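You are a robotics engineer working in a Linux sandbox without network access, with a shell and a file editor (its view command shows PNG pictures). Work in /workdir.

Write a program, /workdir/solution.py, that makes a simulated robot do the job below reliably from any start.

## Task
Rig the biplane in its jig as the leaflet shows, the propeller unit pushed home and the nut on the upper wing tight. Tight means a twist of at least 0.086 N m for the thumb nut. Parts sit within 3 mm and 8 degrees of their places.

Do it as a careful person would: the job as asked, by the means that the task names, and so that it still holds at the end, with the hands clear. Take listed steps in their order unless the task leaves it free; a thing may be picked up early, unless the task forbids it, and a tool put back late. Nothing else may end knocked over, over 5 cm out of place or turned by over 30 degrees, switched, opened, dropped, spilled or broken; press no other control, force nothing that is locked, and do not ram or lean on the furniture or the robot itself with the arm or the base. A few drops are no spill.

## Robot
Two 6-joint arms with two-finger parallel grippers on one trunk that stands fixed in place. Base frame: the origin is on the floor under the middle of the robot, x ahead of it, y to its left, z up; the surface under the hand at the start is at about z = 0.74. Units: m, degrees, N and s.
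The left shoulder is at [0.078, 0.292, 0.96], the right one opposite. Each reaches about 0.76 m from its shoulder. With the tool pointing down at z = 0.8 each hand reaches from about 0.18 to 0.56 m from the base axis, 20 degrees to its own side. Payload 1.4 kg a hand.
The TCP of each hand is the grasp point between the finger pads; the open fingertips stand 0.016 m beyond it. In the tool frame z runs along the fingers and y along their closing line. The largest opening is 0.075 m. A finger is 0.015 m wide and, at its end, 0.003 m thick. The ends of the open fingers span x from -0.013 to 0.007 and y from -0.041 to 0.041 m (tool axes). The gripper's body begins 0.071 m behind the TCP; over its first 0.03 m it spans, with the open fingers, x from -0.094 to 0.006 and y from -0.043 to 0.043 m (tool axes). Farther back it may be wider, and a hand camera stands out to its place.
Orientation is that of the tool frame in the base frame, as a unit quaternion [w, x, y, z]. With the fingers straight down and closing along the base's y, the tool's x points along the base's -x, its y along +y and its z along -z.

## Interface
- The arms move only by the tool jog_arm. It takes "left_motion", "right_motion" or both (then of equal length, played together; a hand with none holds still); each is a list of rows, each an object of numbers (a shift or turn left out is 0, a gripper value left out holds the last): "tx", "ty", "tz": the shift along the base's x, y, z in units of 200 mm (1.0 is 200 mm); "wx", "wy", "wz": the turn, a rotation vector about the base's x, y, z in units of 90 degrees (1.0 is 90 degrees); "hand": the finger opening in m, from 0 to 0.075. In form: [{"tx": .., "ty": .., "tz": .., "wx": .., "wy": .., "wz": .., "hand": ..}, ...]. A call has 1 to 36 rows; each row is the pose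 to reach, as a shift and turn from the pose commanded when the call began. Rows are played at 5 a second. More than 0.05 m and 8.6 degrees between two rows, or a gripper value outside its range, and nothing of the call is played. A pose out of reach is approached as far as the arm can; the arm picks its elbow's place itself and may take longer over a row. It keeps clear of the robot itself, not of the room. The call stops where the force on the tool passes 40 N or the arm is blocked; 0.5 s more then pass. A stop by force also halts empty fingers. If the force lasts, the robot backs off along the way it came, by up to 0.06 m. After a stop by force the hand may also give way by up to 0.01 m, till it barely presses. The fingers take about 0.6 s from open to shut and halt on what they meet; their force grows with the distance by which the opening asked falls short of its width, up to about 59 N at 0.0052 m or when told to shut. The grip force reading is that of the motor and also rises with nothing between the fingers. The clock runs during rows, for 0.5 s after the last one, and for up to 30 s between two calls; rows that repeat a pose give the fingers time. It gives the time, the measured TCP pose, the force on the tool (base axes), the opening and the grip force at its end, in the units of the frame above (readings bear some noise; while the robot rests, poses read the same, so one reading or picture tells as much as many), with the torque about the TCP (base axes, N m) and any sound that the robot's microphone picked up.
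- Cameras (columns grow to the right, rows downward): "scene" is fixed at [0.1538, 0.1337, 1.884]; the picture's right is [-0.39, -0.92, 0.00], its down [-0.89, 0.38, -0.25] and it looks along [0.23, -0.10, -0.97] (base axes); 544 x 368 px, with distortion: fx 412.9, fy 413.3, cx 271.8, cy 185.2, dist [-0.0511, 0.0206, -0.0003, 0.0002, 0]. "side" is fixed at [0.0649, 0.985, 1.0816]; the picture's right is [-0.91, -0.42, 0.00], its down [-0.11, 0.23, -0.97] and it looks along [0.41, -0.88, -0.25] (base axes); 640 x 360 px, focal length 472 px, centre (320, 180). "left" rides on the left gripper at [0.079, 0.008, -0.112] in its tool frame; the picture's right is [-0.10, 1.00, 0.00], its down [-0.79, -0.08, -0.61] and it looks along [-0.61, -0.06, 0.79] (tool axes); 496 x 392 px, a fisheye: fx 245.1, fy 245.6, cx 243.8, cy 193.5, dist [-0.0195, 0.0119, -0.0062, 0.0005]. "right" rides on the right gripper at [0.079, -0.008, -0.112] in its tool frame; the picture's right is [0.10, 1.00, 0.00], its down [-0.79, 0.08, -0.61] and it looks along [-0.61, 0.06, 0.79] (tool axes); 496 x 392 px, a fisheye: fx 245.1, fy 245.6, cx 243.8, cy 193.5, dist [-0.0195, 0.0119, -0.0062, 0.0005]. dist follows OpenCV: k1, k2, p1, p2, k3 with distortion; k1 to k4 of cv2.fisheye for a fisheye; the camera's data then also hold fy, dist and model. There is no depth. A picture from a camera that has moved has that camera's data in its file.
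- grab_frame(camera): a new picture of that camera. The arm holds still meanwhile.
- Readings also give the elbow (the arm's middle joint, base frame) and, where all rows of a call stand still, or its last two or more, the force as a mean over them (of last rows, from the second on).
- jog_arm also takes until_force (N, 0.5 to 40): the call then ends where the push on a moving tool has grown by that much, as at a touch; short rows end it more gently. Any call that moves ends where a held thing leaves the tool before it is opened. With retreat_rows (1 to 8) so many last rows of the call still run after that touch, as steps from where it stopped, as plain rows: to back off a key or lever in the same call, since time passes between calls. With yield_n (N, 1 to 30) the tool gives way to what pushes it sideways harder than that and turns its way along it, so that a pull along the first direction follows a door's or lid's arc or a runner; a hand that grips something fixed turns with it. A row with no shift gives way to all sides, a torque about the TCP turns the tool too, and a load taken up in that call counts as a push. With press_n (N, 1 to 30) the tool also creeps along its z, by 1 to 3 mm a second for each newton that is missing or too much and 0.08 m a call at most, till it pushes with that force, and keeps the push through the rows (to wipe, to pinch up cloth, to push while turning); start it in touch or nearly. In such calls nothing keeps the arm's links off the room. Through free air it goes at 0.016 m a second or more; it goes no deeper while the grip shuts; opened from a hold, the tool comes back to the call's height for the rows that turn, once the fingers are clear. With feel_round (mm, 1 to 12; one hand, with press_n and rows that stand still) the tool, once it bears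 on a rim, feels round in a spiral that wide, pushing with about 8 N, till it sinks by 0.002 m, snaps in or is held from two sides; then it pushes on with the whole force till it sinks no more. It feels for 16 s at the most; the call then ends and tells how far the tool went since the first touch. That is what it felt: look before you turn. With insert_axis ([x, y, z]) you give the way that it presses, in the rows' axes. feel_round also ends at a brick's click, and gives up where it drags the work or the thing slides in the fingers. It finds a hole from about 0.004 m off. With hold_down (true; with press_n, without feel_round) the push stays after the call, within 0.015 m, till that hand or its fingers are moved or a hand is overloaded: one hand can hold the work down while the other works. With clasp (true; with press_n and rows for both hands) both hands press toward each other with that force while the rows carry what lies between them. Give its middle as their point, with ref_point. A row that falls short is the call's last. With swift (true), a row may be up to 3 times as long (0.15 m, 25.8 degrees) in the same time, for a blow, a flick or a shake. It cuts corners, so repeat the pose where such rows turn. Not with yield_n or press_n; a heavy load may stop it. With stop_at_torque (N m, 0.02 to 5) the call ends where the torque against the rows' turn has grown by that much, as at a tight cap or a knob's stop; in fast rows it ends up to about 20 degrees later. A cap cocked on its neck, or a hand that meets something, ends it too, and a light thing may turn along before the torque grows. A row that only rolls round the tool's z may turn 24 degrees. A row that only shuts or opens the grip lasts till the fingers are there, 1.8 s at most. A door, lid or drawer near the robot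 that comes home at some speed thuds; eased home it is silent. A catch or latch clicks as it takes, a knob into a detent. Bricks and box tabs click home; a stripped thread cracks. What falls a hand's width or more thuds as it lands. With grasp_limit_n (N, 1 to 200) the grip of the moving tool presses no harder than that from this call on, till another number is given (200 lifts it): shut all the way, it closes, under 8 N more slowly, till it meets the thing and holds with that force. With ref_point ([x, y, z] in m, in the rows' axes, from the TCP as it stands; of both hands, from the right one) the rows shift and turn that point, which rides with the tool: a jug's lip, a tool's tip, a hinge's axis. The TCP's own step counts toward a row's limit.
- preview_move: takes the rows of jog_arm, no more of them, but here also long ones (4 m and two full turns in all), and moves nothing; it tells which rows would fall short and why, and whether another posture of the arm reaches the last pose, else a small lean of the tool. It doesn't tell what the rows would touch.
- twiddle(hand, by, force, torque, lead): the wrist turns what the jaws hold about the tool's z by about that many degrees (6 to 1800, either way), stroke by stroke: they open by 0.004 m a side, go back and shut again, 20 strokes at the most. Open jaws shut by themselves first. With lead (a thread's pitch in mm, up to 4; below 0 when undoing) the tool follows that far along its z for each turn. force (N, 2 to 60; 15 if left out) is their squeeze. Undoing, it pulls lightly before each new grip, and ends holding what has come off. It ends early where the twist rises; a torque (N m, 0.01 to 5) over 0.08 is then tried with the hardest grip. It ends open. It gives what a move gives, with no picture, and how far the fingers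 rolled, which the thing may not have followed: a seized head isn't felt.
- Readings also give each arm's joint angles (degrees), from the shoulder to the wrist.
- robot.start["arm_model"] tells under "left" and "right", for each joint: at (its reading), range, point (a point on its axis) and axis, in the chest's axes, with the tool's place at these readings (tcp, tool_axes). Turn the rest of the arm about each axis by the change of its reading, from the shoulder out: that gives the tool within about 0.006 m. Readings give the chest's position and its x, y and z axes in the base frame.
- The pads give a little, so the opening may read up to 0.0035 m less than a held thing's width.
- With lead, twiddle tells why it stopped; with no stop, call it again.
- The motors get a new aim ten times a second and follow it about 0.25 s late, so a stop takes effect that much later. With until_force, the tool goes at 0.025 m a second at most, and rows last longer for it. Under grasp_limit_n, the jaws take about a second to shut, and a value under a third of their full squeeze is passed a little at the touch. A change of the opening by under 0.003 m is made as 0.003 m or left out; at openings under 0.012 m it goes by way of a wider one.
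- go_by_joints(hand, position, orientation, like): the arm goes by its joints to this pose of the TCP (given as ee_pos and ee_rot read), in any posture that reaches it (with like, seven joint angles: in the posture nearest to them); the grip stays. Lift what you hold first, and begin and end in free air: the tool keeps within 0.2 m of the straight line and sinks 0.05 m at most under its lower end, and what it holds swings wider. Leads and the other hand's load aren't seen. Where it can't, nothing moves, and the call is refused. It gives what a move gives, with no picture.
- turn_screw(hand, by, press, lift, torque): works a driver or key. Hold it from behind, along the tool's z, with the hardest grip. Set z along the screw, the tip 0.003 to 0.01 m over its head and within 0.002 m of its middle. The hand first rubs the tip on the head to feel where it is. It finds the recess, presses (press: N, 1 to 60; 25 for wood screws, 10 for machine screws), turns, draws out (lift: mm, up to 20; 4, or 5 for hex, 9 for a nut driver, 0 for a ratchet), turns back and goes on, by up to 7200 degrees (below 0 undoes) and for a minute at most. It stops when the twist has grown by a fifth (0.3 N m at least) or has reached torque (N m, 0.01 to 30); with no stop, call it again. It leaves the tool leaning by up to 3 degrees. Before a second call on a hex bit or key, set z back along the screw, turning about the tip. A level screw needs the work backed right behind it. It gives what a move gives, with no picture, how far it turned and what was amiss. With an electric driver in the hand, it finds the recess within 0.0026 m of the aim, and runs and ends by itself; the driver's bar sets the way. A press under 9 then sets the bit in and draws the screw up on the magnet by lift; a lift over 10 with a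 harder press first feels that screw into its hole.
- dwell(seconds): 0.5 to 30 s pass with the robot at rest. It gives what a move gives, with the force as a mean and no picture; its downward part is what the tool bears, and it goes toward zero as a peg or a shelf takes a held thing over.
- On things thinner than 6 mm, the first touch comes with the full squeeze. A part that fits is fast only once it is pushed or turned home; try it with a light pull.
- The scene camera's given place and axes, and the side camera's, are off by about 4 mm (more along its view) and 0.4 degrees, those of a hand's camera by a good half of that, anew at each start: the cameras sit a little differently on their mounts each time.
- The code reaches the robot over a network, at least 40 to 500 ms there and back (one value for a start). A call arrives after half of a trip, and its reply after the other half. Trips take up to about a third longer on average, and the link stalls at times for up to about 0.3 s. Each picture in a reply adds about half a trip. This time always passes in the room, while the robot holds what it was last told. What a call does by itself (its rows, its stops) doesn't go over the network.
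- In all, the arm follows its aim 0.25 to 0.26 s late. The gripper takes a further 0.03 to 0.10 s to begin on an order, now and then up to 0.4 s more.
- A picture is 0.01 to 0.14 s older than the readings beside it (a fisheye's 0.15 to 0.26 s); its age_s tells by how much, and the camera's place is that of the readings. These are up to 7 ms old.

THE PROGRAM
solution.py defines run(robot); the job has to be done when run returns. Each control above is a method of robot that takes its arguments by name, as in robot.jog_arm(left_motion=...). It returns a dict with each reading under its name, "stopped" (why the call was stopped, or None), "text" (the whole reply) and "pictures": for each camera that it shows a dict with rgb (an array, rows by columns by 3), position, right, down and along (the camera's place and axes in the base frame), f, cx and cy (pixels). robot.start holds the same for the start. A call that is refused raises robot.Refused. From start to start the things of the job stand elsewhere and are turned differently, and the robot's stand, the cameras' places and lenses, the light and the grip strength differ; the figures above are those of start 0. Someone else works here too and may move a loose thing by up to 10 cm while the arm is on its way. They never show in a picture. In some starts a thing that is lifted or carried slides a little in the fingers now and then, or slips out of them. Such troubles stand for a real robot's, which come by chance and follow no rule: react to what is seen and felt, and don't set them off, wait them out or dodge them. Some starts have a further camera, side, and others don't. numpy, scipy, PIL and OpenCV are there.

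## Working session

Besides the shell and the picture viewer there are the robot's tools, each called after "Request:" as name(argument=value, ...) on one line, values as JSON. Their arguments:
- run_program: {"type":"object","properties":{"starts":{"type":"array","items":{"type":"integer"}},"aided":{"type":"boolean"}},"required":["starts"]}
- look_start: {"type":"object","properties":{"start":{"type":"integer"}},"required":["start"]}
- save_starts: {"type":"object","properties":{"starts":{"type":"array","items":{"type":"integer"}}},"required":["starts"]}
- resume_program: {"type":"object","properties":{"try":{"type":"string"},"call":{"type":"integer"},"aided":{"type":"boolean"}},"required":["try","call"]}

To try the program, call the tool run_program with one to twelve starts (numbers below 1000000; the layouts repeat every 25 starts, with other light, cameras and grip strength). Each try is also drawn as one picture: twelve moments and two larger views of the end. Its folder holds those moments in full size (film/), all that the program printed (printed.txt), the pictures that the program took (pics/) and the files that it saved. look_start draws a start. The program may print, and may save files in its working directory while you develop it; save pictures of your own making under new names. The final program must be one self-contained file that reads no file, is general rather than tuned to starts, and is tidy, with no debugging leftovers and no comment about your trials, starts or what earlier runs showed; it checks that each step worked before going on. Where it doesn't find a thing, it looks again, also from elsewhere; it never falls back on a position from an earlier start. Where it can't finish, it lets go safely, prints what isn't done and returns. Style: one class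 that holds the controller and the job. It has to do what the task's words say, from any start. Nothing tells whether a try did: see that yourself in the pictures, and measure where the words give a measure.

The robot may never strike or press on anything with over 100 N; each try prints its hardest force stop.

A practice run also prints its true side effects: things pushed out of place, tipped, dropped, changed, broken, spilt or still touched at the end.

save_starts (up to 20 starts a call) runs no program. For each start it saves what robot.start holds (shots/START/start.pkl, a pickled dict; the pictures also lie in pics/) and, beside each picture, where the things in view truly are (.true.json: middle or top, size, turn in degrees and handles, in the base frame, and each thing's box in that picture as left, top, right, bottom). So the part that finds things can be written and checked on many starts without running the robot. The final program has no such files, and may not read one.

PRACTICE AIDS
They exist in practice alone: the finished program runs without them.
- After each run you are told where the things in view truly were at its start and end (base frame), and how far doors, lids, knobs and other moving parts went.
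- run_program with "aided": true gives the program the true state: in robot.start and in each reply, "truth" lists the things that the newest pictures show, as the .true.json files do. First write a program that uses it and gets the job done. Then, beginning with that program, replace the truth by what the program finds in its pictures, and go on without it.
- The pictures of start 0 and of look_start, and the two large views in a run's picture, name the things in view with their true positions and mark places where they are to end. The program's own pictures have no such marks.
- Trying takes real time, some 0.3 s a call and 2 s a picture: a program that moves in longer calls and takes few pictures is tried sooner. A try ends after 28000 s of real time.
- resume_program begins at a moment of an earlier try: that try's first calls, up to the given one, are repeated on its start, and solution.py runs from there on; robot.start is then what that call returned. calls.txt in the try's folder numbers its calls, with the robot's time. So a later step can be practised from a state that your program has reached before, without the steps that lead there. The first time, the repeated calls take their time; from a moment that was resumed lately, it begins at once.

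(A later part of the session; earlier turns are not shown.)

```bash
cd /workdir; cat src/e_sense.py
```

```text
class Rigger:
    """The controller of both arms and the job."""

    def __init__(self, robot):
        self.robot, self.rng = robot, np.random.default_rng(0)
        self.nodes, self.state, self.covariance = {}, np.zeros(0), np.zeros((0, 0))
        self.shapes = {name: build(entry[0]()) for name, entry in FIXTURES.items()}
        self.shapes.update({name: build(part.model(), 5) for name, part in PARTS.items()})
        self.pieces = [Bag(link=link, jaw=jaw, shape=build(solids, spacing)) for link, jaw, spacing, solids in robot_pieces()]
        self.present, self.fitted, self.unsure, self.arms = [], [], set(), {}
        self.surveyed, self.tight, self.turned, self.twists = False, False, 0, []
        start = robot.start
        self.lenses = {camera: lens_of(start["pictures"][camera]) for camera in HANDS + ("scene",)}
        self.add_node("scene", None, camera_pose(start["pictures"]["scene"]), six((5, 5, 10), 0.5))
        for hand in HANDS:
            shoulder = np.add(start["chest position"], start["arm_model"][hand]["point"][0] * (X + Y))
            self.add_node(hand + " base", None, pose(shoulder), six(12, 1))
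            errors = self.add_states(np.r_[np.array([1, 1.5, 1.5, 3, 3, 3, 0.01, 0.05, 0.1, 0.3, 0.4, 0.4]) * DEG, DRIFT])
            self.state[errors][6:12] = np.array([0, 0.05, 0.1, 0.6, 0.7, 0.5]) * DEG
            self.arms[hand] = Bag(base=pose(shoulder), errors=errors, q=None, command=None, width=OPEN, opening=OPEN, load=None,
                                  grip=None, friction=FRICTION.copy(), pulses=np.array([PULSE, PULSE]), offset=np.zeros(3))
            mount = inverse(self.read_pose(start, hand)) @ camera_pose(start["pictures"][hand])
            self.add_node(hand, hand + " tool", mount, six(1.8, 0.22))
        self.note(start)
        for name in self.shapes:
            self.add_node(name, None, pose(), six(1, 1))

    # ---- what is believed

    def add_states(self, sigmas):
        span = slice(len(self.state), len(self.state) + len(sigmas))
        self.state = np.r_[self.state, 0 * sigmas]
        self.covariance = np.pad(self.covariance, (0, len(sigmas)))
        self.covariance[span, span] = np.diag(sigmas**2)
        return span

    def learn(self, before, rows, misses, weights):
        """A step of the filter's iterated update.  Gives the covariance that it would leave."""
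        weighted = rows.T * weights
        learnt = np.linalg.solve(np.eye(len(before)) + self.covariance @ weighted @ rows, self.covariance)
        self.state = before + learnt @ weighted @ (misses + rows @ (self.state - before))
        return (learnt + learnt.T) / 2

    def add_node(self, name, parent, anchor, sigmas):
        self.nodes[name] = Bag(parent=parent, anchor=anchor, span=self.add_states(sigmas))

    def put(self, name, place, sigmas, parent=None):
        """Starts anew with the belief that a thing is at a pose, lying still or riding with a parent."""
        node = self.nodes[name]
        node.parent, node.anchor = parent, place if parent is None else inverse(self.where(parent)) @ place
        self.state[node.span], self.covariance[node.span], self.covariance[:, node.span] = 0, 0, 0
        self.loosen(name, sigmas)
        if name not in self.present:
            self.present.append(name)

    def loosen(self, name, sigmas):
        """Allows for a thing having shifted and turned about its middle, or about the pads that hold it."""
        node = self.nodes[name]
        middle = node.anchor[:3, :3] @ self.shapes[name].middle if name in self.shapes else np.zeros(3)
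        root = lever(node.anchor[:3, 3] - PAD if name in self.held() else -middle) * sigmas
        self.covariance[node.span, node.span] += root @ root.T

    def forget(self, name):
        if name in self.present:
            self.present.remove(name)

    def held(self):
        return [arm.load for arm in self.arms.values()]

    def holder(self, name):
        return next((hand for hand, arm in self.arms.items() if arm.load == name), None)

    def riders(self, *names):
        """Some things and all that is fitted on them."""
        on_top = [other for other in self.fitted if self.nodes[other].parent in names]
        return list(names) + (self.riders(*on_top) if on_top else [])

    def flex(self, hand, q):
        """How far the links truly are from the motors' angles."""
        offset, sag, drift = self.state[self.arms[hand].errors].reshape(3, 6)
        return offset + drift + sag * weight_torques(links(np.eye(4), q + offset))

    def frames(self, hand, q=None):
        q = self.arms[hand].q if q is None else q
        return links(self.where(hand + " base"), q + self.flex(hand, q))

    def reach(self, hand, tools):
        """The motors' angles that truly bring the tool to poses."""
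        q = joints_for(self.where(hand + " base"), tools)
        return q - self.flex(hand, q - self.state[self.arms[hand].errors][:6])

    def where(self, name):
        if name.endswith(" tool"):
            return self.frames(name.split()[0])[6]
        node = self.nodes[name]
        own = shifted(node.anchor, self.state[node.span])
        return own if node.parent is None else self.where(node.parent) @ own

    def slopes(self, name):
        """How a thing shifts and turns about the origin with the filter's state."""
        if name is None:
            return np.zeros((6, len(self.state)))
        if name.endswith(" tool"):
            hand = name.split()[0]
            frames, out = self.frames(hand), self.slopes(hand + " base")
            twists = screws(frames)
            out[:, self.arms[hand].errors] = np.hstack([twists, twists * weight_torques(frames), twists])
            return out
        node = self.nodes[name]
        out, axes = self.slopes(node.parent), np.eye(3) if node.parent is None else self.where(node.parent)[:3, :3]
        out[:, node.span] = lever(-self.where(name)[:3, 3]) @ np.kron(np.eye(2), axes)
        return out

    def middle(self, name):
        return apply(self.where(name), self.shapes[name].middle)

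    def home_of(self, name):
        """Where a part belongs in its holder."""
        return self.where(PARTS[name].holder) @ pose(np.array(PARTS[name].home) * MM)

    def doubt(self, name, reference="jig", covariance=None):
        """By how much a thing or a tool may be off from where it is believed to be beside another."""
        point, radius = (self.middle(name), self.shapes[name].radius) if name in self.shapes else (self.where(name)[:3, 3], 0.03)
        slopes = np.r_[1, 1, 1, [0.6 * radius] * 3][:, None] * (lever(point) @ (self.slopes(name) - self.slopes(reference)))
        return np.sqrt(np.trace(slopes @ (self.covariance if covariance is None else covariance) @ slopes.T))

    @staticmethod
    def read_pose(reply, hand):
        return pose(reply[hand + "_ee_pos"], Rotation.from_quat(np.roll(reply[hand + "_ee_rot"], -1)).as_rotvec())

    def note(self, reply):
        """Takes in the readings of a reply."""
        for hand, arm in self.arms.items():
            q = (np.delete(reply[hand + "_joint angles"], 2) - [0, 0, 90, 0, 90, 0]) * JOINT_SIGNS[hand] * DEG
            frames, weights = links(arm.base, q), 1 / six(0.1, 0.05)
            system = np.vstack([weights[:, None] * (lever(frames[6, :3, 3]) @ screws(frames)), np.eye(6) / (0.035 * DEG)])
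            misses = np.r_[weights * difference(self.read_pose(reply, hand), frames[6]), np.zeros(6)]
            self.assume(hand, q + np.linalg.lstsq(system, misses, rcond=None)[0])
            arm.width, (arm.bias, arm.band) = reply[hand + "_gripper_width"], self.friction(hand, arm.q)

    def friction(self, hand, q):
        """The middles and half widths of the joints' dead bands at postures."""
        torques = np.abs(weight_torques(links(np.eye(4), q)))
        return [own + growth * torques for own, growth in zip(self.arms[hand].friction, LOAD_FRICTION)]

    def assume(self, hand, q):
        """Has the arm at these angles; what was learnt about its last posture fades with the way."""
        arm = self.arms[hand]
        way = 0 if arm.q is None else norm(q - arm.q)
        arm.q, drift = q, slice(arm.errors.stop - 6, arm.errors.stop)
        kept = np.exp(-way / 0.8 - 0.1 * min(way / (0.1 * DEG), 1)**2)
        self.state[drift] *= kept
        self.covariance[drift] *= kept
        self.covariance[:, drift] *= kept
        self.covariance[drift, drift] += np.diag(DRIFT**2) * (1 - kept**2)
        self.loosen(hand + " base", six(0.3, 0) * np.sqrt(way))

    def jolt(self, hand, size):
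        """Allows for an arm having given way."""
        drift = slice(self.arms[hand].errors.stop - 6, self.arms[hand].errors.stop)
        self.covariance[drift, drift] += np.diag(size * DRIFT)**2

    # ---- seeing

    def arm_bodies(self, hand):
        frames, half = self.frames(hand), self.arms[hand].width / 2
        return [(piece.shape, frames[piece.link] @ pose(piece.jaw * half * Y)) for piece in self.pieces]

    def bodies(self):
        """The shapes and poses of all that is known, and which of them have no colours to rely on."""
        bodies = [(self.shapes[name], self.where(name)) for name in self.present] + self.arm_bodies("left") + self.arm_bodies("right")
        return bodies, [i for i in range(len(bodies)) if i >= len(self.present) or self.present[i] == "leaflet"]

    def edges_of(self, camera, names, spacing):
        bodies, vague = self.bodies()
        wanted, arms = [self.present.index(name) for name in names], range(len(self.present), len(bodies))
        return outline(bodies, wanted, self.lenses[camera], self.where(camera), spacing, arms, [i for i in vague if i not in wanted])

    def edge_rows(self, camera, edges):
        """The edge points' pixels as now believed, and how they move along their normals with the state."""
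        groups = [(edges.body == i, self.present[i]) for i in np.unique(edges.body)]
        points = np.zeros_like(edges.point)
        for k, name in groups:
            points[k] = apply(self.where(name), edges.point[k])
        pixels, slopes = edge_slopes(self.lenses[camera], self.where(camera), points, edges.normal)
        rows, eye = np.zeros((len(points), len(self.state))), self.slopes(camera)
        for k, name in groups:
            rows[k] = slopes[k] @ (self.slopes(name) - eye)
        return pixels, slopes, rows

    def edge_noise(self, camera, edges, sigma=0.5):
        return (sigma**2 + (0.3 * MM * self.lenses[camera].focal[0] / edges.depth)**2) / edges.weight

    def shoot(self, camera):
        """Takes a picture; again, with new readings, if the arm has crept on since the last ones."""
        arm = self.arms.get(camera)
        for _ in range(3):
            picture = self.robot.grab_frame(camera=camera)["pictures"][camera]
            if not arm:
                break
            before, offset = arm.q, (links(arm.base, arm.q)[6] @ self.nodes[camera].anchor)[:3, 3] - picture["position"]
            if norm(offset - arm.offset) < 1.5 * MM:
                break
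            self.note(self.robot.dwell(seconds=0.5))
            if norm(arm.q - before) < 0.2 * DEG:
                arm.offset = offset
                break
        return Bag(camera=camera, lens=self.lenses[camera], image=picture["rgb"].astype(np.float32), tint=np.zeros(3), seen={})

    def render(self, shot, stride, name=None):
        """Pixels on a grid, all over the picture or round one thing, and what they are believed to show."""
        low, high = np.zeros(2), shot.lens.size
        if name:
            corners = project(shot.lens, apply(inverse(self.where(shot.camera)) @ self.where(name), self.shapes[name].corners))
            low, high = np.clip([corners.min(0), corners.max(0) + 1], 0, high)
            stride = max(stride, int(np.sqrt(np.prod(high - low) / 3000)))
        pixels = np.stack(np.meshgrid(*(np.arange(int(a), int(b), stride) for a, b in zip(low, high))), -1)
        bodies, vague = self.bodies()
        hit = cast(bodies, self.where(shot.camera), rays_of(shot.lens, pixels.reshape(-1, 2)))
        hit.pixel, hit.grid, hit.area = pixels.reshape(-1, 2), pixels.shape[:2], stride**2
        hit.vague = np.isin(hit.body, vague) | ~in_picture(shot.lens, hit.pixel)
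        hit.seen = tone(shot.image[hit.pixel[:, 1], hit.pixel[:, 0]]) - shot.tint
        return hit

    def balance(self, shot):
        """Finds the picture's brightness and colour cast."""
        hit = self.render(shot, 11)
        usable = (hit.body >= 0) & ~hit.vague
        if usable.sum() > 10:
            shot.tint = shot.tint + np.median(hit.seen[usable] - tone(hit.colour[usable]), 0)

    def fit(self, shot, names, least=0.3):
        """Fits things' edges to a picture and, if they fit well enough, learns from it.  Gives how well."""
        camera, before, covariance = shot.camera, self.state.copy(), self.covariance
        scale = 1
        for _ in range(3):
            edges = self.edges_of(camera, names, 9)
            if len(edges.depth) < 6:
                break
            _, slopes, _ = self.edge_rows(camera, edges)
            relative = self.slopes(names[0]) - self.slopes(camera)
            loose = relative @ covariance @ relative.T
            spread = scale * np.sqrt(np.mean(((slopes @ loose) * slopes).sum(1)))
            if spread < 0.8:
                break
            step = best_step(match(shot.image, edges, int(min(3 * spread + 3, 48)), shot.tint), slopes, scale**2 * loose, self.rng)
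            self.state = self.state + covariance @ relative.T @ np.linalg.solve(loose + 1e-12 * np.eye(6), step)
            if spread < 4:
                break
            scale *= 0.3
        for reach, sigmas in ((5, (2, 1.4, 1)), (3, (1, 0.7, 0.6))):
            edges = self.edges_of(camera, names, 5)
            if len(edges.depth) < 6:
                self.state = before
                return None
            match(shot.image, edges, reach, shot.tint)
            for sigma in sigmas:
                pixels, _, rows = self.edge_rows(camera, edges)
                miss, sure = choose(edges, ((pixels - edges.pixel) * edges.normal).sum(1), sigma)
                learnt = self.learn(before, rows, miss, sure / self.edge_noise(camera, edges, sigma))
        counts = np.minimum(edges.contrast / 0.4, 1) * edges.weight
        for i in np.unique(edges.body):
            k = edges.body == i
            shot.seen[self.present[i]] = Bag(count=counts[k].sum(), fit=counts[k] @ sure[k] / (counts[k].sum() + 1e-9))
        quality = counts @ sure / (counts.sum() + 1)
        if quality >= least:
            self.covariance = learnt
        else:
            self.state = before
        return quality

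    def find_fingers(self, shot):
        """Learns how a hand's camera sits from where it sees the rims of the fingers."""
        hand, before = shot.camera, self.state.copy()
        rims = np.array(FINGER_RIMS) * MM + self.arms[hand].width / 2 * Y
        rims = np.concatenate([rims, rims[:, ::-1] * [1, -1, 1]])
        points = apply(self.where(hand + " tool"), np.linspace(rims[:, :-1], rims[:, 1:], 9).reshape(9, -1, 3))
        middles = (points[1:] + points[:-1]).reshape(-1, 3) / 2
        sides = np.tile([tone(np.array(PAINTS["robot"])), [np.nan] * 3], (len(middles), 1, 1))
        for reach, sigma in ((9, 3), (6, 2), (4, 1.2), (3, 0.8)):
            ways = np.diff(project(shot.lens, apply(inverse(self.where(hand)), points)), axis=0).reshape(-1, 2)
            normals = unit(ways)[:, ::-1] * [-1, 1]
            pixels, slopes = edge_slopes(shot.lens, self.where(hand), middles, normals)
            edges = match(shot.image, Bag(pixel=pixels, normal=normals, length=8 * norm(ways), sides=sides), reach, shot.tint)
            miss, sure = choose(edges, np.zeros(len(pixels)), sigma)
            learnt = self.learn(before, slopes @ (self.slopes(hand + " tool") - self.slopes(hand)), miss, sure / sigma**2)
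        self.covariance = learnt

    def look(self, camera):
        """Takes a picture and learns from all the things that it shows."""
        shot = self.shoot(camera)
        self.balance(shot)
        parts = [name for name in self.present if name in PARTS]
        for name in parts:
            self.loosen(name, six(0.04, 0.03))
        doubts = {name: self.doubt(name) for name in self.present if name != "jig"}
        steady = ["jig"] + [name for name in doubts if doubts[name] < 1.5 * MM and name not in self.held() + ["leaflet"]]
        shot.quality = self.fit(shot, steady, 0.35)
        if shot.quality is not None and shot.quality < 0.35 and camera in HANDS:
            self.jolt(camera, 3)
            shot.quality = self.fit(shot, steady)
        self.balance(shot)
        for name in sorted(doubts, key=lambda name: name in PARTS):
            if name not in steady:
                self.fit(shot, [name], 0.4)
        for name in parts:
            if name in shot.seen and shot.seen[name].count > 8 + 200 * self.shapes[name].radius * (name not in self.fitted + self.held()):
                if shot.seen[name].fit < 0.35 or name in self.held() or self.fits_partly(shot, name):
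                    self.refit(shot, name)
                if name in self.fitted and name != "nut" and not self.is_home(name, 0.5 * MM):
                    self.reseat(shot, name)
        self.unsure |= {name for name in parts if name in shot.seen and shot.seen[name].count > 12 and shot.seen[name].fit < 0.2}
        return shot

    def refit(self, shot, name):
        """Tries whether a part fits a picture clearly better if it is taken to have moved.
        A glimpse of a held part misleads: from its own hand it counts for nothing, and in its seat for little."""
        covariance, seen, radius = self.covariance.copy(), shot.seen[name], self.shapes[name].radius
        glimpse = name in self.held() and seen.count < min(900 * radius, 28)
        if glimpse and shot.camera == self.holder(name):
            return
        least = max(1.25 * seen.fit, 0.55 if name in self.fitted and name not in PLANE else 0.38)
        sigmas = six((0.7, 0.3, 0.7), (1, 2, 1)) if name in self.held() else six(0.7, 1.5)
        slid = [six(80 * radius * (X + (Z if name in self.held() else Y)), 0.3)] * self.fits_partly(shot, name)
        far = [] if glimpse and self.is_within(name, SEATS[name].depth - 1 * MM) else slid + [4.5 * sigmas] * int(seen.fit < 0.35)
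        for doubt in [sigmas] + far:
            self.loosen(name, doubt)
            if (self.fit(shot, [name], least) or 0) >= least:
                return
        self.covariance, shot.seen[name] = covariance, seen

    def reseat(self, shot, name):
        """Takes a part to be in its seat if that fits a picture as well as the present belief."""
        state, covariance, node, seen = self.state.copy(), self.covariance.copy(), Bag(**vars(self.nodes[name])), shot.seen[name]
        self.put(name, self.seat_of(name), six(0.4, 0.8), SEATS[name].on)
        if self.fit(shot, [name], 0) is None or shot.seen[name].fit < max(0.95 * seen.fit, 0.3):
            self.state, self.covariance, self.nodes[name], shot.seen[name] = state, covariance, node, seen
        log("reseat", name, "%.2f %.2f" % (seen.fit, shot.seen[name].fit), self.gaps(name).ravel() / MM)

    @staticmethod
    def sees(shot, name):
        """Whether a picture bears out that a thing is where it is believed to be."""
        return name in shot.seen and shot.seen[name].count > 5 and shot.seen[name].fit > 0.3

    def fits_partly(self, shot, name):
        """Whether a part that isn't fitted fits a picture no better than it would after sliding along its length."""
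        return name not in self.fitted and bool(shot.seen[name].fit < 0.3 + 2 * self.shapes[name].radius)

    def belie(self, shots, name):
        """Whether pictures that ought to show a thing do not."""
        return sum(shot.seen[name].count for shot in shots if name in shot.seen) > 20 and not any(self.sees(shot, name) for shot in shots)

    def evidence(self, shot, name):
        """For each of a part's paints, how much better each pixel fits it than what lies behind; and that scene."""
        self.forget(name)
        behind = self.render(shot, 2)
        expected = tone(behind.colour).reshape(behind.grid + (3,))
        seen = tone(cv2.blur(shot.image, (2, 2), anchor=(0, 0))[::2, ::2]) - shot.tint
        usual = np.nan_to_num([mismatch(seen, np.roll(expected, (i, j), (0, 1))) for i, j in ((0, 0), (1, 0), (-1, 0), (0, 1), (0, -1))], nan=3).min(0)
        usable = ~behind.vague.reshape(behind.grid)
        return {paint: np.clip(np.minimum(usual, 6) - np.minimum(mismatch(seen, tone(0.9 * np.array(PAINTS[paint]))), 6), -4, 4) * usable
                for paint in set(self.shapes[name].paints)}, behind

    def search(self, shot, name, near=None):
        """Looks for a loose part in a picture, anywhere on the bench or near a point, in all the ways that it can lie.
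        Upright poses count for more, unless back to front in a holder, and so does one that was made sure of before.
        Gives whether it was found."""
        shape, part, eye = self.shapes[name], PARTS[name], self.where(shot.camera)
        sure = name in self.present and name not in self.unsure and self.sees(shot, name)
        guesses = [self.where(name), self.where(name) @ NUT_FLIP][:(name in self.present) * (1 + (name == "nut"))]
        guesses += [self.home_of(name)] if part.holder else []
        before = self.state.copy(), self.covariance.copy(), Bag(**vars(self.nodes[name])), list(self.present)
        evidence, behind = self.evidence(shot, name)
        spots = apply(eye, rays_of(shot.lens, behind.pixel + 0.5) * behind.depth[:, None])
        odds = np.maximum(cv2.blur(evidence[part.paint], (2, 2)).ravel() - 0.8, 0)**2
        odds *= (norm(np.maximum(np.abs(spots - self.middle("bench")) - np.ptp(self.shapes["bench"].corners, axis=0) / 2, 0)) < 0.12)
        if near is not None:
            odds *= norm(spots - near) < shape.radius + 0.06
        terrain, some = self.terrain(), self.rng.permutation(len(shape.skin))[:120]
        points, paints = shape.skin[some], shape.skin_paints[some]

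        def rest(places):
            world = apply(places, points)
            places[:, 2, 3] += (np.maximum(height_at(terrain, world), TABLE) - world[..., 2]).max(1)
            return places

        def merit(places):
            pixels = np.rint(project(shot.lens, apply(inverse(eye) @ places, points)) / 2 - 0.25).astype(int)
            u, v = np.clip(pixels, 0, np.array(behind.grid[::-1]) - 1).transpose(2, 0, 1)
            return sum(evidence[paint][v[:, paints == paint], u[:, paints == paint]].sum(1) for paint in set(paints))

        def odds_of(place):
            return 0.8 if place[2, 2] < 0.8 else 0.6 if part.holder and place[:3, 0] @ self.where("jig")[:3, 0] < 0 else 1

        choices = [self.try_pose(shot, name, place, evidence, 2) for place in guesses]
        if sure:
            choices[0].merit *= 1.3
        for up, tilt in itertools.product(part.ups, (0, 5)) if odds.sum() >= 4 else ():
            n = 2500
            places = turned(Z, self.rng.uniform(0, 2 * np.pi, n)) @ upright(up)
            spot, anchor = spots[self.rng.choice(len(odds), n, p=odds / odds.sum())], self.rng.choice(points[paints == part.paint], n)
            ray = eye[:3, 3] - spot
            for _ in range(2):
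                held = (places @ np.c_[anchor, np.ones(n)][..., None])[:, :3, 0]
                lift = np.clip(held[:, 2] - spot[:, 2], 0, 0.08) / ray[:, 2]
                places[:, :3, 3] += spot + lift[:, None] * ray - held
                places = rest(places)
            for size in (1, 0.6, 0.35, 0.2):
                elite = places[np.argsort(-merit(places))[:30]]
                steps = self.rng.normal(size=(360, 6)) * six((5, 5, 0), (tilt, tilt, 12)) * size
                centred = shifted(np.repeat(elite, 12, 0) @ pose(shape.middle), steps) @ pose(-shape.middle)
                places = np.concatenate([elite, rest(centred)])
            place, rolling = places[merit(places).argmax()], name == "nut" and not up[2] and not tilt and shot.camera in HANDS
            count = 12 if rolling else 2 if part.holder else 1
            for turn in np.arange(count) * 2 * np.pi / count:
                spun = shifted(place @ pose(shape.middle), np.r_[0 * Z, turn * Z]) @ pose(-shape.middle)
                choices.append(self.try_pose(shot, name, spun, evidence, 1 + 0.6 * tilt))
        best = max(choices, key=lambda choice: choice.merit * odds_of(choice.place), default=Bag(merit=0))
        self.state, self.covariance, self.nodes[name], self.present = before
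        if best.merit > 0:
            self.put(name, best.place, six(1, 2))
            self.covariance[self.nodes[name].span, self.nodes[name].span] += best.covariance
        return best.merit > 0

    def try_pose(self, shot, name, place, evidence, tilt):
        """Fits a part from a guessed pose, leaving the beliefs about all else as they are, and rates it.
        Poses count for more if they are given less leave to tilt.  The nut's outline tells too little, so its shading counts too."""
        span, coarse = self.nodes[name].span, max(1, norm(place[:3, 3] - self.where(shot.camera)[:3, 3]) / 0.5)
        self.put(name, place, six((3 * coarse, 3 * coarse, 0.4 * tilt), (tilt, tilt, 6)))
        state, covariance = self.state.copy(), self.covariance.copy()
        quality = self.fit(shot, [name], 0) or 0
        hit = self.render(shot, 1, name)
        own = (hit.body == self.present.index(name)) & in_picture(shot.lens, hit.pixel)
        paints, (u, v) = np.array(self.shapes[name].paints)[hit.face[own]], hit.pixel[own].T // 2
        total = sum(evidence[paint][v[paints == paint], u[paints == paint]].sum() for paint in set(paints))
        odds = (1 - 0.04 * tilt) * (0.02 + relief(hit, own)**2 if name == "nut" and shot.camera in HANDS else 1)
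        choice = Bag(place=self.where(name), covariance=self.covariance[span, span], merit=(total - 0.4 * own.sum()) * hit.area * quality * odds)
        self.state, self.covariance = state, covariance
        return choice

    def flip_nut(self, shot):
        """Takes the nut to lie the other way round if that fits a close picture clearly better.  Gives whether it does."""
        before, place = (self.state.copy(), self.covariance.copy(), Bag(**vars(self.nodes["nut"])), list(self.present)), self.where("nut")
        evidence = self.evidence(shot, "nut")[0]
        kept, flipped = (self.try_pose(shot, "nut", guess, evidence, 2) for guess in (place, place @ NUT_FLIP))
        self.state, self.covariance, self.nodes["nut"], self.present = before
        log("flip test %.0f %.0f" % (kept.merit, flipped.merit))
        if not 0 < 1.5 * kept.merit < flipped.merit:
            return False
        self.put("nut", flipped.place, six(1, 2))
        return True
```

```bash
cd /workdir/runs; grep "pylon" 049_start700/log.txt | grep -v "plan \|take " | cut -c1-200 | head -40; awk -F'[][]' '$2>=499 && $2<=531' 049_start700/log.txt | grep -v "nudge\|swing lead" | cut -c1-180; cat ../tools/sn.py; ls 049_start700 049_start700/snaps | head -40
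```

```text
[3] search pylon scene True [ 119.6  -165.91   17.04  -13.32  -89.82 -118.32]
[56] search pylon right False
[56] inspect pylon False
[58] search pylon scene True [ 122.88 -163.84   17.14 -177.58  -89.83   34.29]
[60] search pylon right False
[60] inspect pylon False
[64] search pylon left True [-174.21  160.97   11.82 -125.18   17.88   97.74]
[66] search pylon left True [-171.84  161.13   12.64 -131.92   19.37   96.02]
[66] inspect pylon True [-172.33  159.92   12.37 -133.36   19.39   94.68] doubt 1.2
[501] inspect pylon True [-173.03  159.99   13.05 -133.55   19.37   94.49] doubt 0.5
[520] inspect pylon True [-173.    159.82   12.9  -133.51   19.4    94.48] doubt 5.5
[537] inspect pylon True [-173.67  161.82   12.56 -136.99   20.19   92.74] doubt 0.5
[551] inspect pylon True [-174.96  163.21   13.01 -134.88   14.55   95.63] doubt 1.5
[567] inspect pylon True [-174.99  163.46   13.4  -134.4    13.34   96.23] doubt 1.3
[587] inspect pylon True [-177.57  162.11   10.61 -134.24   16.2    93.99] doubt 0.5
[602] inspect pylon True [-178.59  162.06   12.37 -135.68   18.11   96.85] doubt 1.3
[620] inspect pylon True [-175.27  161.62   13.87 -134.66   18.52  100.26] doubt 1.1
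[637] inspect pylon True [-176.49  161.36   15.54 -134.87   19.72  102.09] doubt 0.5
[654] inspect pylon True [-176.94  164.36   16.29 -130.02   24.04  102.56] doubt 0.5
[667] TROUBLE the pylon couldn't be gripped
[683] inspect pylon True [-178.62  165.02   11.28 -126.43   27.24  101.36] doubt 0.7
[698] inspect pylon True [-177.26  165.19   11.67 -124.68   27.59  101.46] doubt 1.2
[717] inspect pylon True [-177.22  166.55   12.4  -118.27   27.81  104.35] doubt 0.5
[730] inspect pylon True [-174.72  166.32   10.69 -114.23   22.65  102.54] doubt 1.4
[745] inspect pylon True [-172.    167.43   11.43 -115.42   22.     99.02] doubt 1.2
[762] inspect pylon True [-173.8   167.5     9.49 -119.51   21.28   95.35] doubt 0.5
[775] inspect pylon True [-173.91  170.82    8.08 -115.56   24.34   95.75] doubt 1.4
[788] inspect pylon True [-172.57  171.27    7.27 -114.47   24.76   95.63] doubt 1.4
[801] inspect pylon True [-173.14  172.47    8.24 -115.91   26.97  100.46] doubt 1.5
[814] inspect pylon True [-175.55  174.      8.65 -118.67   28.67  101.22] doubt 1.2
[825] TROUBLE the pylon couldn't be gripped
[843] inspect pylon True [-174.7   173.91    7.32 -118.57   30.88  103.59] doubt 0.7
[862] inspect pylon True [-178.26  173.45    6.24 -120.72   32.52  100.87] doubt 0.5
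[880] inspect pylon True [-176.06  174.52    6.9  -124.09   32.23   99.04] doubt 0.5
[893] inspect pylon True [-175.18  173.99    8.36 -123.42   29.01   99.55] doubt 1.4
[908] inspect pylon True [-176.33  173.2     6.71 -120.17   25.21  102.22] doubt 1.5
[927] inspect pylon True [-175.21  172.3     5.13 -121.68   26.15  101.39] doubt 1.5
[945] inspect pylon True [-174.22  172.23    4.58 -123.62   24.58   98.2 ] doubt 0.6
[961] inspect pylon True [-173.86  173.53    3.77 -123.12   21.7   100.84] doubt 0.5
[978] inspect pylon True [-172.43  173.99    5.74 -125.09   22.68  100.02] doubt 0.7
[499] look left q 0.66 jig 98/0.63 LW 113/0.53 tai 38/0.59 fin 21/0.71 LS 11/0.80 RS 9/0.52 fus 170/0.69 nut 10/0.69 pro 62/0.62
[499] inspect propeller True [-57.96  -0.25  60.52  -0.36  -2.3   -0.21] doubt 1.2
[499] MARK fitted propeller clock 1064.9 cpu 170 03:36:45
[501] look left q 0.66 jig 103/0.68 LW 61/0.56 tai 17/0.51 fin 11/0.65 UW 74/0.72 fus 84/0.62 pyl 34/0.37
[501] inspect pylon True [-173.03  159.99   13.05 -133.55   19.37   94.49] doubt 0.5
[501] plan pylon left seat 2.2 lean 28 62 at [0.   0.17 7.65] 3.6s
[504] look left q 0.72 UW 75/0.73 pyl 27/0.35
[505] settle left True [-0.37 -0.51  0.74  0.05 -0.12  0.09] in 1
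[506] look left q 0.71 UW 78/0.69 pyl 30/0.40
[507] settle left True [-0.01 -0.25  0.65 -0.03 -0.03  0.13] in 1
[508] look left q 0.68 jig 6/0.87 LW 9/0.63 UW 81/0.68 pyl 36/0.37
[511] take pylon False width 49.9 force 0.0 off plan [-11.18  22.47 -26.25 -50.47 -29.75 169.83]
[515] look left q 0.66 jig 28/0.77 LW 34/0.63 UW 57/0.64 pyl 41/0.35
[517] look left q 0.62 jig 66/0.58 LW 34/0.54 tai 16/0.67 UW 41/0.67 fus 16/0.51 pro 11/0.46 pyl 45/0.36
[519] look left q 0.62 jig 94/0.59 LW 64/0.52 tai 14/0.40 fin 13/0.63 UW 61/0.66 fus 96/0.50 pro 4/0.64 pyl 35/0.38
[520] look left q 0.62 jig 96/0.60 LW 64/0.50 tai 15/0.44 fin 13/0.59 UW 61/0.67 fus 99/0.52 pro 4/0.64 pyl 35/0.39
[520] inspect pylon True [-173.    159.82   12.9  -133.51   19.4    94.48] doubt 5.5
[520] plan pylon left seat 2.2 lean 29 63 at [0.   1.25 8.09] 3.6s
[523] look left q 0.76 tai 5/0.64 UW 74/0.71 pyl 26/0.37
[524] settle left True [ 0.48 -0.26  0.55  0.09 -0.17  0.13] in 1
[525] look left q 0.74 UW 77/0.68 pyl 30/0.39
[526] settle left True [-0.31 -0.22  0.26 -0.05 -0.01  0.13] in 1
[527] look left q 0.73 LW 4/0.50 UW 78/0.69 pyl 34/0.39
[530] take pylon False width 49.9 force 0.0 off plan [  -9.91   22.54  -26.07   51.18   33.21 -168.6 ]
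"""sn.py run cols scale call[:name[:half_mm]]... -> v/a.png ; 'all' for every snapshot; suffix ! = no dots"""
import sys; sys.path.insert(0,'/workdir/lib')
from dbg import *
import os; os.path.exists('/workdir/v/a.png') and os.remove('/workdir/v/a.png')
run,cols,scale=sys.argv[1],int(sys.argv[2]),float(sys.argv[3]); items=sys.argv[4:]
if items==['all']: items=list(map(str,snaps(run)))
ims=[]
for it in items:
    dots=not it.endswith('!'); a=it.rstrip('!').split(':'); r,shot=load(run,a[0])
    if len(a)==1: ims.append(draw(r,shot,scale,text='%s %s'%(a[0],shot.camera),dots=dots))
    else:
        nm=a[1].replace('_',' '); off=np.array(eval(a[3]))*MM if len(a)>3 else None
        p=apply(r.where(nm),off) if off is not None else r.where(nm)[:3,3] if nm.endswith('tool') else r.middle(nm)
        ims.append(around(r,shot,p,float(a[2])*MM if len(a)>2 else .05,int(400*scale),text='%s %s'%(a[0],shot.camera),dots=dots))
cv2.imwrite('/workdir/v/a.png',tile(ims,cols))
049_start700:
calls.txt
film
film.png
log.txt
marks
pics
printed.txt
replies.pkl
snaps
solution.py
start.pkl

049_start700/snaps:
0003.pkl
0004.pkl
0007.pkl
0009.pkl
0011.pkl
0013.pkl
0015.pkl
0021.pkl
0024.pkl
0026.pkl
0028.pkl
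0031.pkl
0034.pkl
0036.pkl
0038.pkl
0041.pkl
0043.pkl
0047.pkl
0052.pkl
0054.pkl
0056.pkl
0058.pkl
0060.pkl
0064.pkl
0066.pkl
0068.pkl
```

```bash
cd /workdir; export OMP_NUM_THREADS=1 OPENBLAS_NUM_THREADS=1; python3 tools/sn.py 049_start700 3 1.2 '3:pylon:80!' '56:pylon:60!' '60:pylon:60!' '64:pylon:60' '66:pylon:60' '508:pylon:50'; cp v/a.png v/b.png; python3 tools/sn.py 049_start724 4 1.1 '359:fin:40' '358:fin:40' '363:fin:40' '366:fin:40' '380:fin:40' '388:fin:40' '333:fin:40!' '334:fin:40!'; cat runs/049_start700/printed.txt | tail -30 | cut -c1-200
```

```text
(no output)
```

View /workdir/v/b.png

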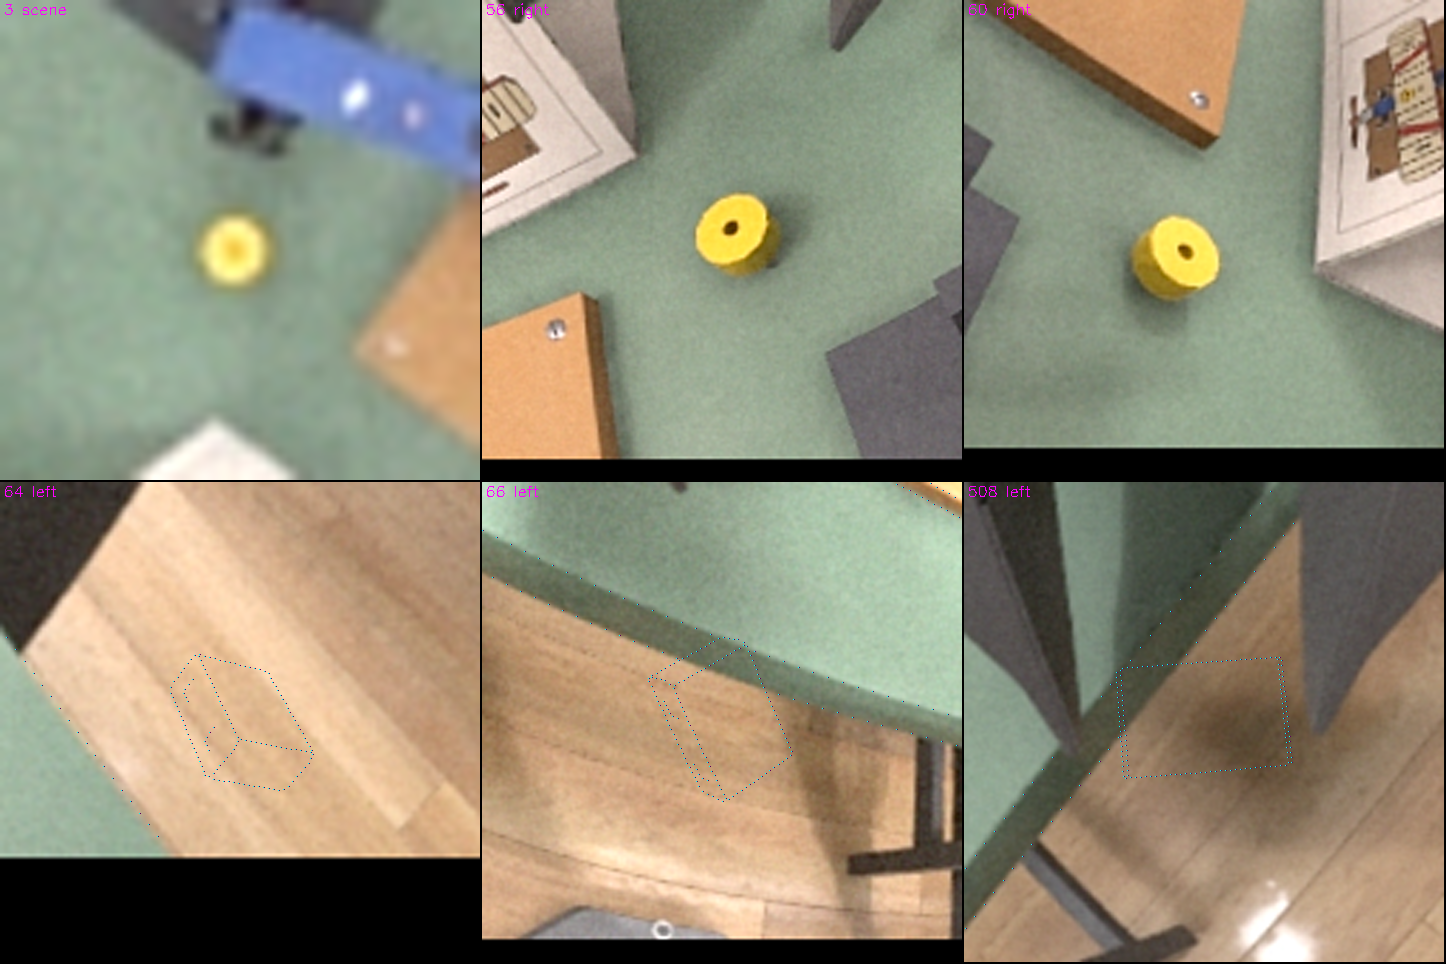

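View /workdir/v/a.png

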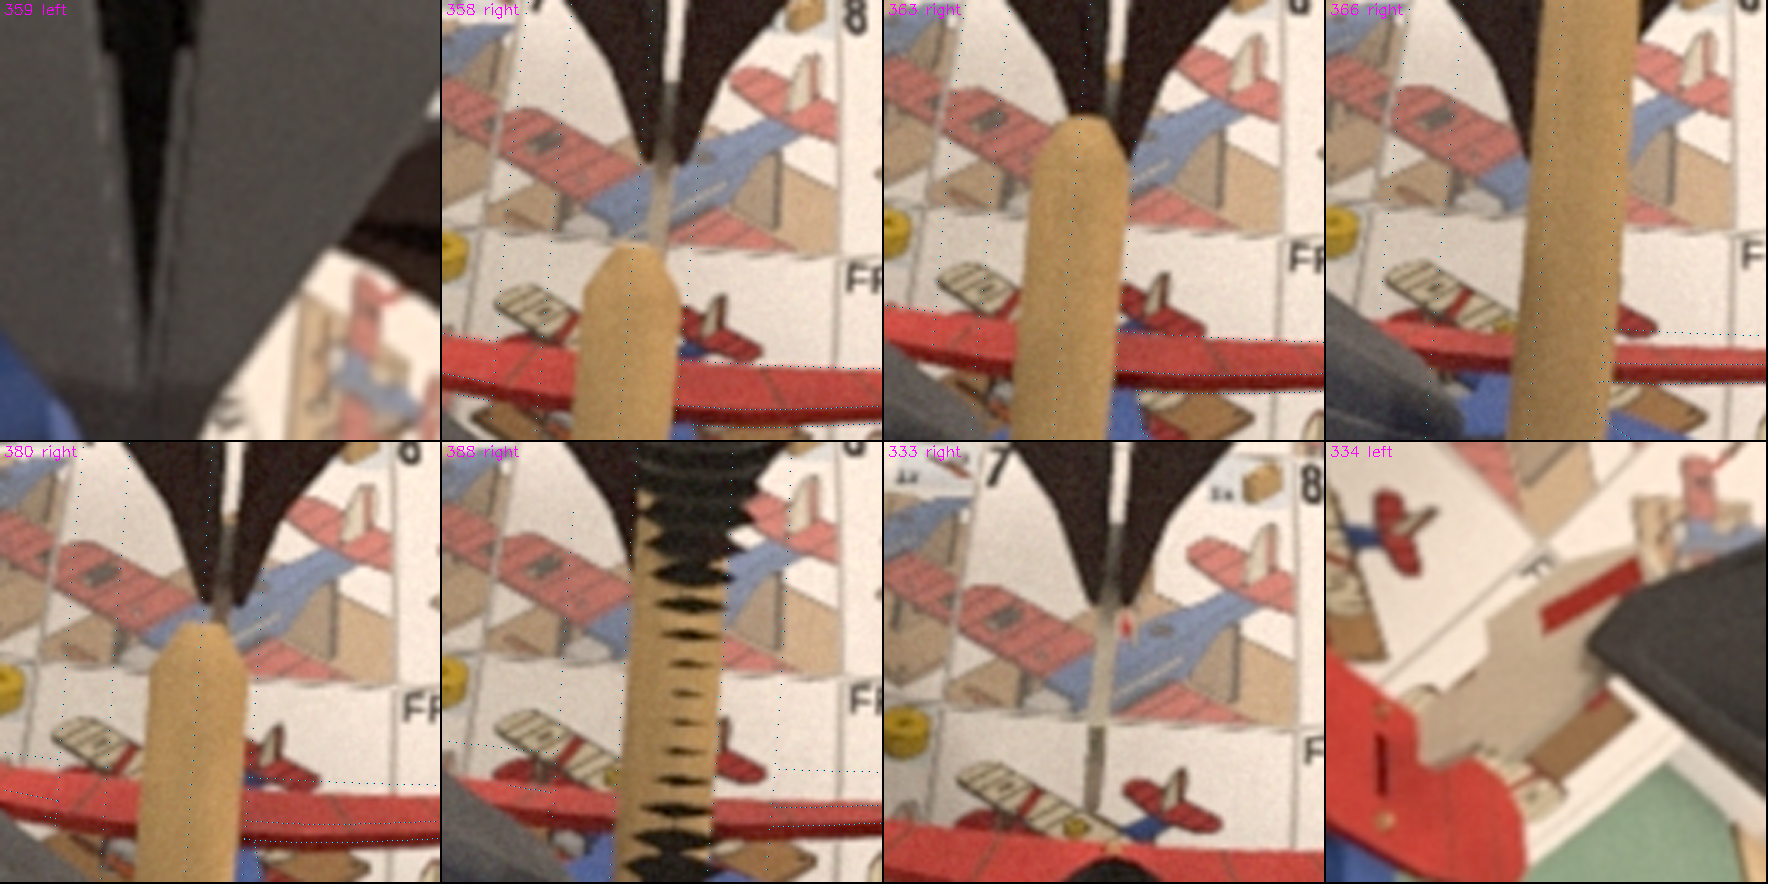

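```bash
cd /workdir/runs; for r in 049_start* 048_start*; do echo "$r: $(grep -E "plan fin|take fin|MARK (ready|fitted) fin|TROUBLE the fin" $r/log.txt | cut -c1-75 | sed 's/clock.*//; s/ force.*//' | tr '\n' ' ')"; done; for r in 049_start*; do echo $r $(awk '/take fin/{f=1} f&&/guard/{print} /MARK fitted fin/{exit}' $r/log.txt | cut -c1-90 | tr '\n' ' '); done
```

```text
049_start700: [283] plan fin right seat 7.8 lean 58 60 at [-2.89  0.   44.  ] 4.3s [295] take fin True width 1.9 [308] MARK ready fin  [383] MARK fitted fin  
049_start701: [257] plan fin right seat 0.7 lean 25 28 at [-0.17  0.   38.74] 0.4s [267] take fin True width 2.4 [282] MARK ready fin  [315] MARK fitted fin  
049_start705: [243] plan fin right seat 1.4 lean 49 51 at [ 0.72  0.   30.24] 0.8s [253] take fin True width 2.6 [266] MARK ready fin  [347] TROUBLE the fin didn't go in [370] MARK ready fin  [427] MARK fitted fin  
049_start706: [304] plan fin right seat 0.9 lean 42 43 at [ 1.31  0.   33.11] 0.8s [315] take fin True width 2.6 [328] MARK ready fin  [361] MARK fitted fin  
049_start708: [291] plan fin right seat 1.0 lean 43 45 at [ 4.3   0.   38.11] 0.3s [302] take fin True width 2.5 [315] MARK ready fin  [352] MARK fitted fin  
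049_start709: [288] plan fin right seat 0.7 lean 38 40 at [ 3.09  0.   34.22] 0.3s [301] take fin True width 2.5 [315] MARK ready fin  [343] MARK fitted fin  
049_start712: 
049_start713: [352] plan fin right seat 1.0 lean 43 46 at [ 1.5  0.  35.3] 0.8s [364] take fin True width 2.5 [378] MARK ready fin  [474] TROUBLE the fin didn't go in [495] MARK ready fin  [531] MARK fitted fin  
049_start718: [232] plan fin right seat 1.2 lean 50 52 at [ 1.69  0.   34.65] 0.8s [243] take fin True width 2.6 [255] MARK ready fin  [313] MARK fitted fin  
049_start720: [267] plan fin right seat 0.4 lean 27 29 at [ 6.51  0.   34.21] 0.4s [285] take fin True width 2.5 [299] MARK ready fin  [337] MARK fitted fin  
049_start721: [361] plan fin right seat 0.6 lean 31 33 at [ 3.88  0.   32.25] 0.3s [374] take fin True width 2.5 [389] MARK ready fin  [421] MARK fitted fin  
049_start724: [316] plan fin right seat 2.8 lean 59 61 at [-2.12  0.   42.17] 3.1s [328] take fin True width 2.2 [341] MARK ready fin  [398] TROUBLE the fin didn't go in [418] MARK ready fin  [598] TROUBLE the fin didn't go in [622] MARK ready fin  [681] TROUBLE the fin didn't go in [690] plan fin left hand 8.8 lean 129 153 at [0.36 0.   6.84] 1.2s [706] take fin True width 2.0 [706] plan fin right seat 6.2 lean 68 60 at [ 0.79  0.   41.03] 1.2s [720] take fin True width 2.2 [737] MARK ready fin  [955] TROUBLE the fin didn't go in [978] MARK ready fin  [1080] TROUBLE the fin didn't go in [1104] MARK ready fin  [1453] TROUBLE the fin didn't go in [1462] plan fin left hand 10.1 lean 129 163 at [-1.29  0.   10.13] 2.2s [1480] take fin True width 2.4 [1480] plan fin right seat 6.5 lean 52 62 at [ 4.05  0.   43.59] 1.1s [1495] take fin True width 2.4 [1511] MARK ready fin  [1580] TROUBLE the fin didn't go in 
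048_start602: [295] plan fin right seat 0.6 lean 33 35 at [ 5.87  0.   35.62] 0.4s [305] take fin True width 2.6 [319] MARK ready fin  [344] MARK fitted fin  
048_start604: [269] plan fin right seat 0.3 lean 17 19 at [ 0.49  0.   34.24] 0.4s [284] take fin True width 2.6 [297] MARK ready fin  [332] MARK fitted fin  
048_start607: [319] plan fin right seat 0.4 lean 25 27 at [ 4.2   0.   38.21] 0.4s [331] take fin True width 2.4 [347] MARK ready fin  [428] MARK fitted fin  
048_start609: [286] plan fin right seat 0.8 lean 39 40 at [ 2.81  0.   37.1 ] 0.4s [297] take fin True width 2.5 [310] MARK ready fin  [349] MARK fitted fin  
048_start611: [228] plan fin right seat 0.6 lean 28 30 at [ 2.25  0.   40.16] 0.4s [238] take fin True width 2.4 [255] MARK ready fin  [286] MARK fitted fin  
048_start613: [328] plan fin right seat 1.1 lean 43 45 at [ 1.99  0.   39.99] 0.4s [343] take fin True width 2.4 [356] MARK ready fin  [385] MARK fitted fin  [1280] TROUBLE the fin wasn't found 
048_start614: 
048_start615: [266] plan fin right seat 1.1 lean 47 49 at [ 2.51  0.   32.19] 1.0s [278] take fin True width 2.7 [291] MARK ready fin  [322] MARK fitted fin  
048_start616: [250] plan fin right seat 0.9 lean 43 44 at [ 1.41  0.   36.27] 0.9s [260] take fin True width 2.5 [267] MARK ready fin  [334] MARK fitted fin  [867] TROUBLE the fingers lost the nut 
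048_start617: [232] plan fin right seat 0.8 lean 41 43 at [ 4.87  0.   38.16] 0.3s [242] take fin True width 2.4 [259] MARK ready fin  [298] MARK fitted fin  
048_start622: [251] plan fin right seat 0.7 lean 37 39 at [ 4.17  0.   37.76] 0.4s [261] take fin True width 2.5 [275] MARK ready fin  [318] MARK fitted fin  
048_start623: [275] plan fin right seat 0.7 lean 29 31 at [ 4.83  0.   41.43] 0.4s [286] take fin True width 2.6 [301] MARK ready fin  [362] MARK fitted fin  
049_start700 [301] guard 9 0.007 [1.17 1.24 1.77] [4.57 5. 8.31] [308] guarding at [18.76 0.58 28. ] way [ 0.4 -0.89 -0.21] [ 0.33 0.41 0.27 0.34 -0.
049_start701 [274] guard 91 0.018 [0.66 0.66 0.67] [1.3 1.18 1.32] [282] guarding at [-47.24 -0.48 28. ] way [-0. -0.97 -0.24] [ 0.53 0.06 0.39 0.15
049_start705 [259] guard 9 0.012 [1.33 1.54 1.56] [4.87 6.24 6.38] [266] guarding at [21.77 1.11 28. ] way [ 0.53 -0.82 -0.23] [ 0.08 0.17 -0.01 0.02 -0. [363] guard 11 0.012 [1.07 1.07 1.49] [3.88 3.84 6.64] [370] guarding at [14.33 2.47 28. ] way [ 0.38 -0.85 -0.38] [-0.05 0.31 -0.43 0.13 -0.
049_start706 [321] guard 89 0.012 [0.83 0.84 0.84] [1.4 1.42 1.44] [328] guarding at [-46.34 2.99 28. ] way [ 0.82 0. -0.58] [ 0.63 -0.76 0.16 -0.32
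049_start708 [308] guard 37 0.018 [0.7 0.7 0.71] [1.52 1.35 1.47] [315] guarding at [-45.41 2.27 28. ] way [ 0.24 -0.94 -0.24] [ 0.74 -0.22 -0. 0.55
049_start709 [307] guard 29 0.018 [0.85 0.85 0.88] [1.44 1.66 1.93] [315] guarding at [-43.55 0.49 28. ] way [ 0.79 -0.25 -0.56] [ 0.45 -0.76 0.37 -0.18
049_start712
049_start713 [372] guard 27 0.012 [0.87 0.88 0.88] [1.75 1.75 1.47] [378] guarding at [-46.27 -1.97 28. ] way [ 0.7 -0.41 -0.58] [-0.38 0.42 -0.08 0.18 [488] guard 9 0.018 [1.13 1.49 1.5 ] [5.18 7.61 7.73] [495] guarding at [15.56 1.83 28. ] way [ 0.37 -0.9 -0.24] [-0.39 0.33 -0.7 0.02 -0.
049_start718 [249] guard 9 0.012 [1.26 1.35 1.42] [4.03 4.65 5.31] [255] guarding at [18.57 0.97 28. ] way [ 0.38 -0.89 -0.25] [-0.67 0.66 -0.63 -0.01 0.
049_start720 [291] guard 421 0.018 [0.85 0.86 0.86] [1.73 1.75 1.71] [299] guarding at [-45.71 2.48 28. ] way [ 0.82 -0.16 -0.55] [-0.33 -0.89 0.57 -0.11
049_start721 [380] guard 248 0.018 [0.86 0.87 0.9 ] [2.02 1.9 1.83] [389] guarding at [-42.91 1.39 28. ] way [ 0.65 -0.42 -0.63] [-0.67 -0.36 0.26 0.56
049_start724 [334] guard 7 0.007 [1.21 1.27 1.48] [4.9 5.28 6.67] [341] guarding at [19.26 2.22 28. ] way [ 0.42 -0.86 -0.29] [ 0.22 -0.89 0.6 0.02 -0. [412] guard 11 0.007 [1.12 1.15 1.2 ] [4.49 4.63 5.03] [418] guarding at [15.29 1.64 28. ] way [ 0.24 -0.92 -0.32] [ 0.14 -0.05 -0.1 0.09 -0. [615] guard 6 0.007 [1.07 1.26 1.38] [4.4 5.62 6.34] [622] guarding at [16.37 0.88 28. ] way [ 0.32 -0.91 -0.28] [-0.09 0.01 -0.08 0.11 -0. [730] guard 9 0.012 [1.27 1.45 1.51] [5.24 6.32 6.78] [737] guarding at [19.79 2.86 28. ] way [ 0.52 -0.83 -0.22] [-0.01 -0.26 0.13 -0.3 0. [972] guard 13 0.012 [1.06 1.1 1.1 ] [4.43 4.76 4.8 ] [978] guarding at [17.58 1.68 28. ] way [ 0.36 -0.9 -0.25] [ 0.48 0.02 -0.17 0.11 -0. [1093] guard 4 0.007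 [1.65 1.68 2.11] [4.99 4.99 7.72] [1100] guarding at [20.7 2.92 28. ] way [ 0.41 -0.88 -0.25] [ 0.47 -0.33 -0.53 0.06 0 [1505] guard 15 0.007 [1.11 1.16 1.19] [4.61 4.95 5.08] [1511] guarding at [17.02 -0.51 28. ] way [ 0.42 -0.86 -0.3 ] [ 0.48 0.07 0.89 0.02 -0
```

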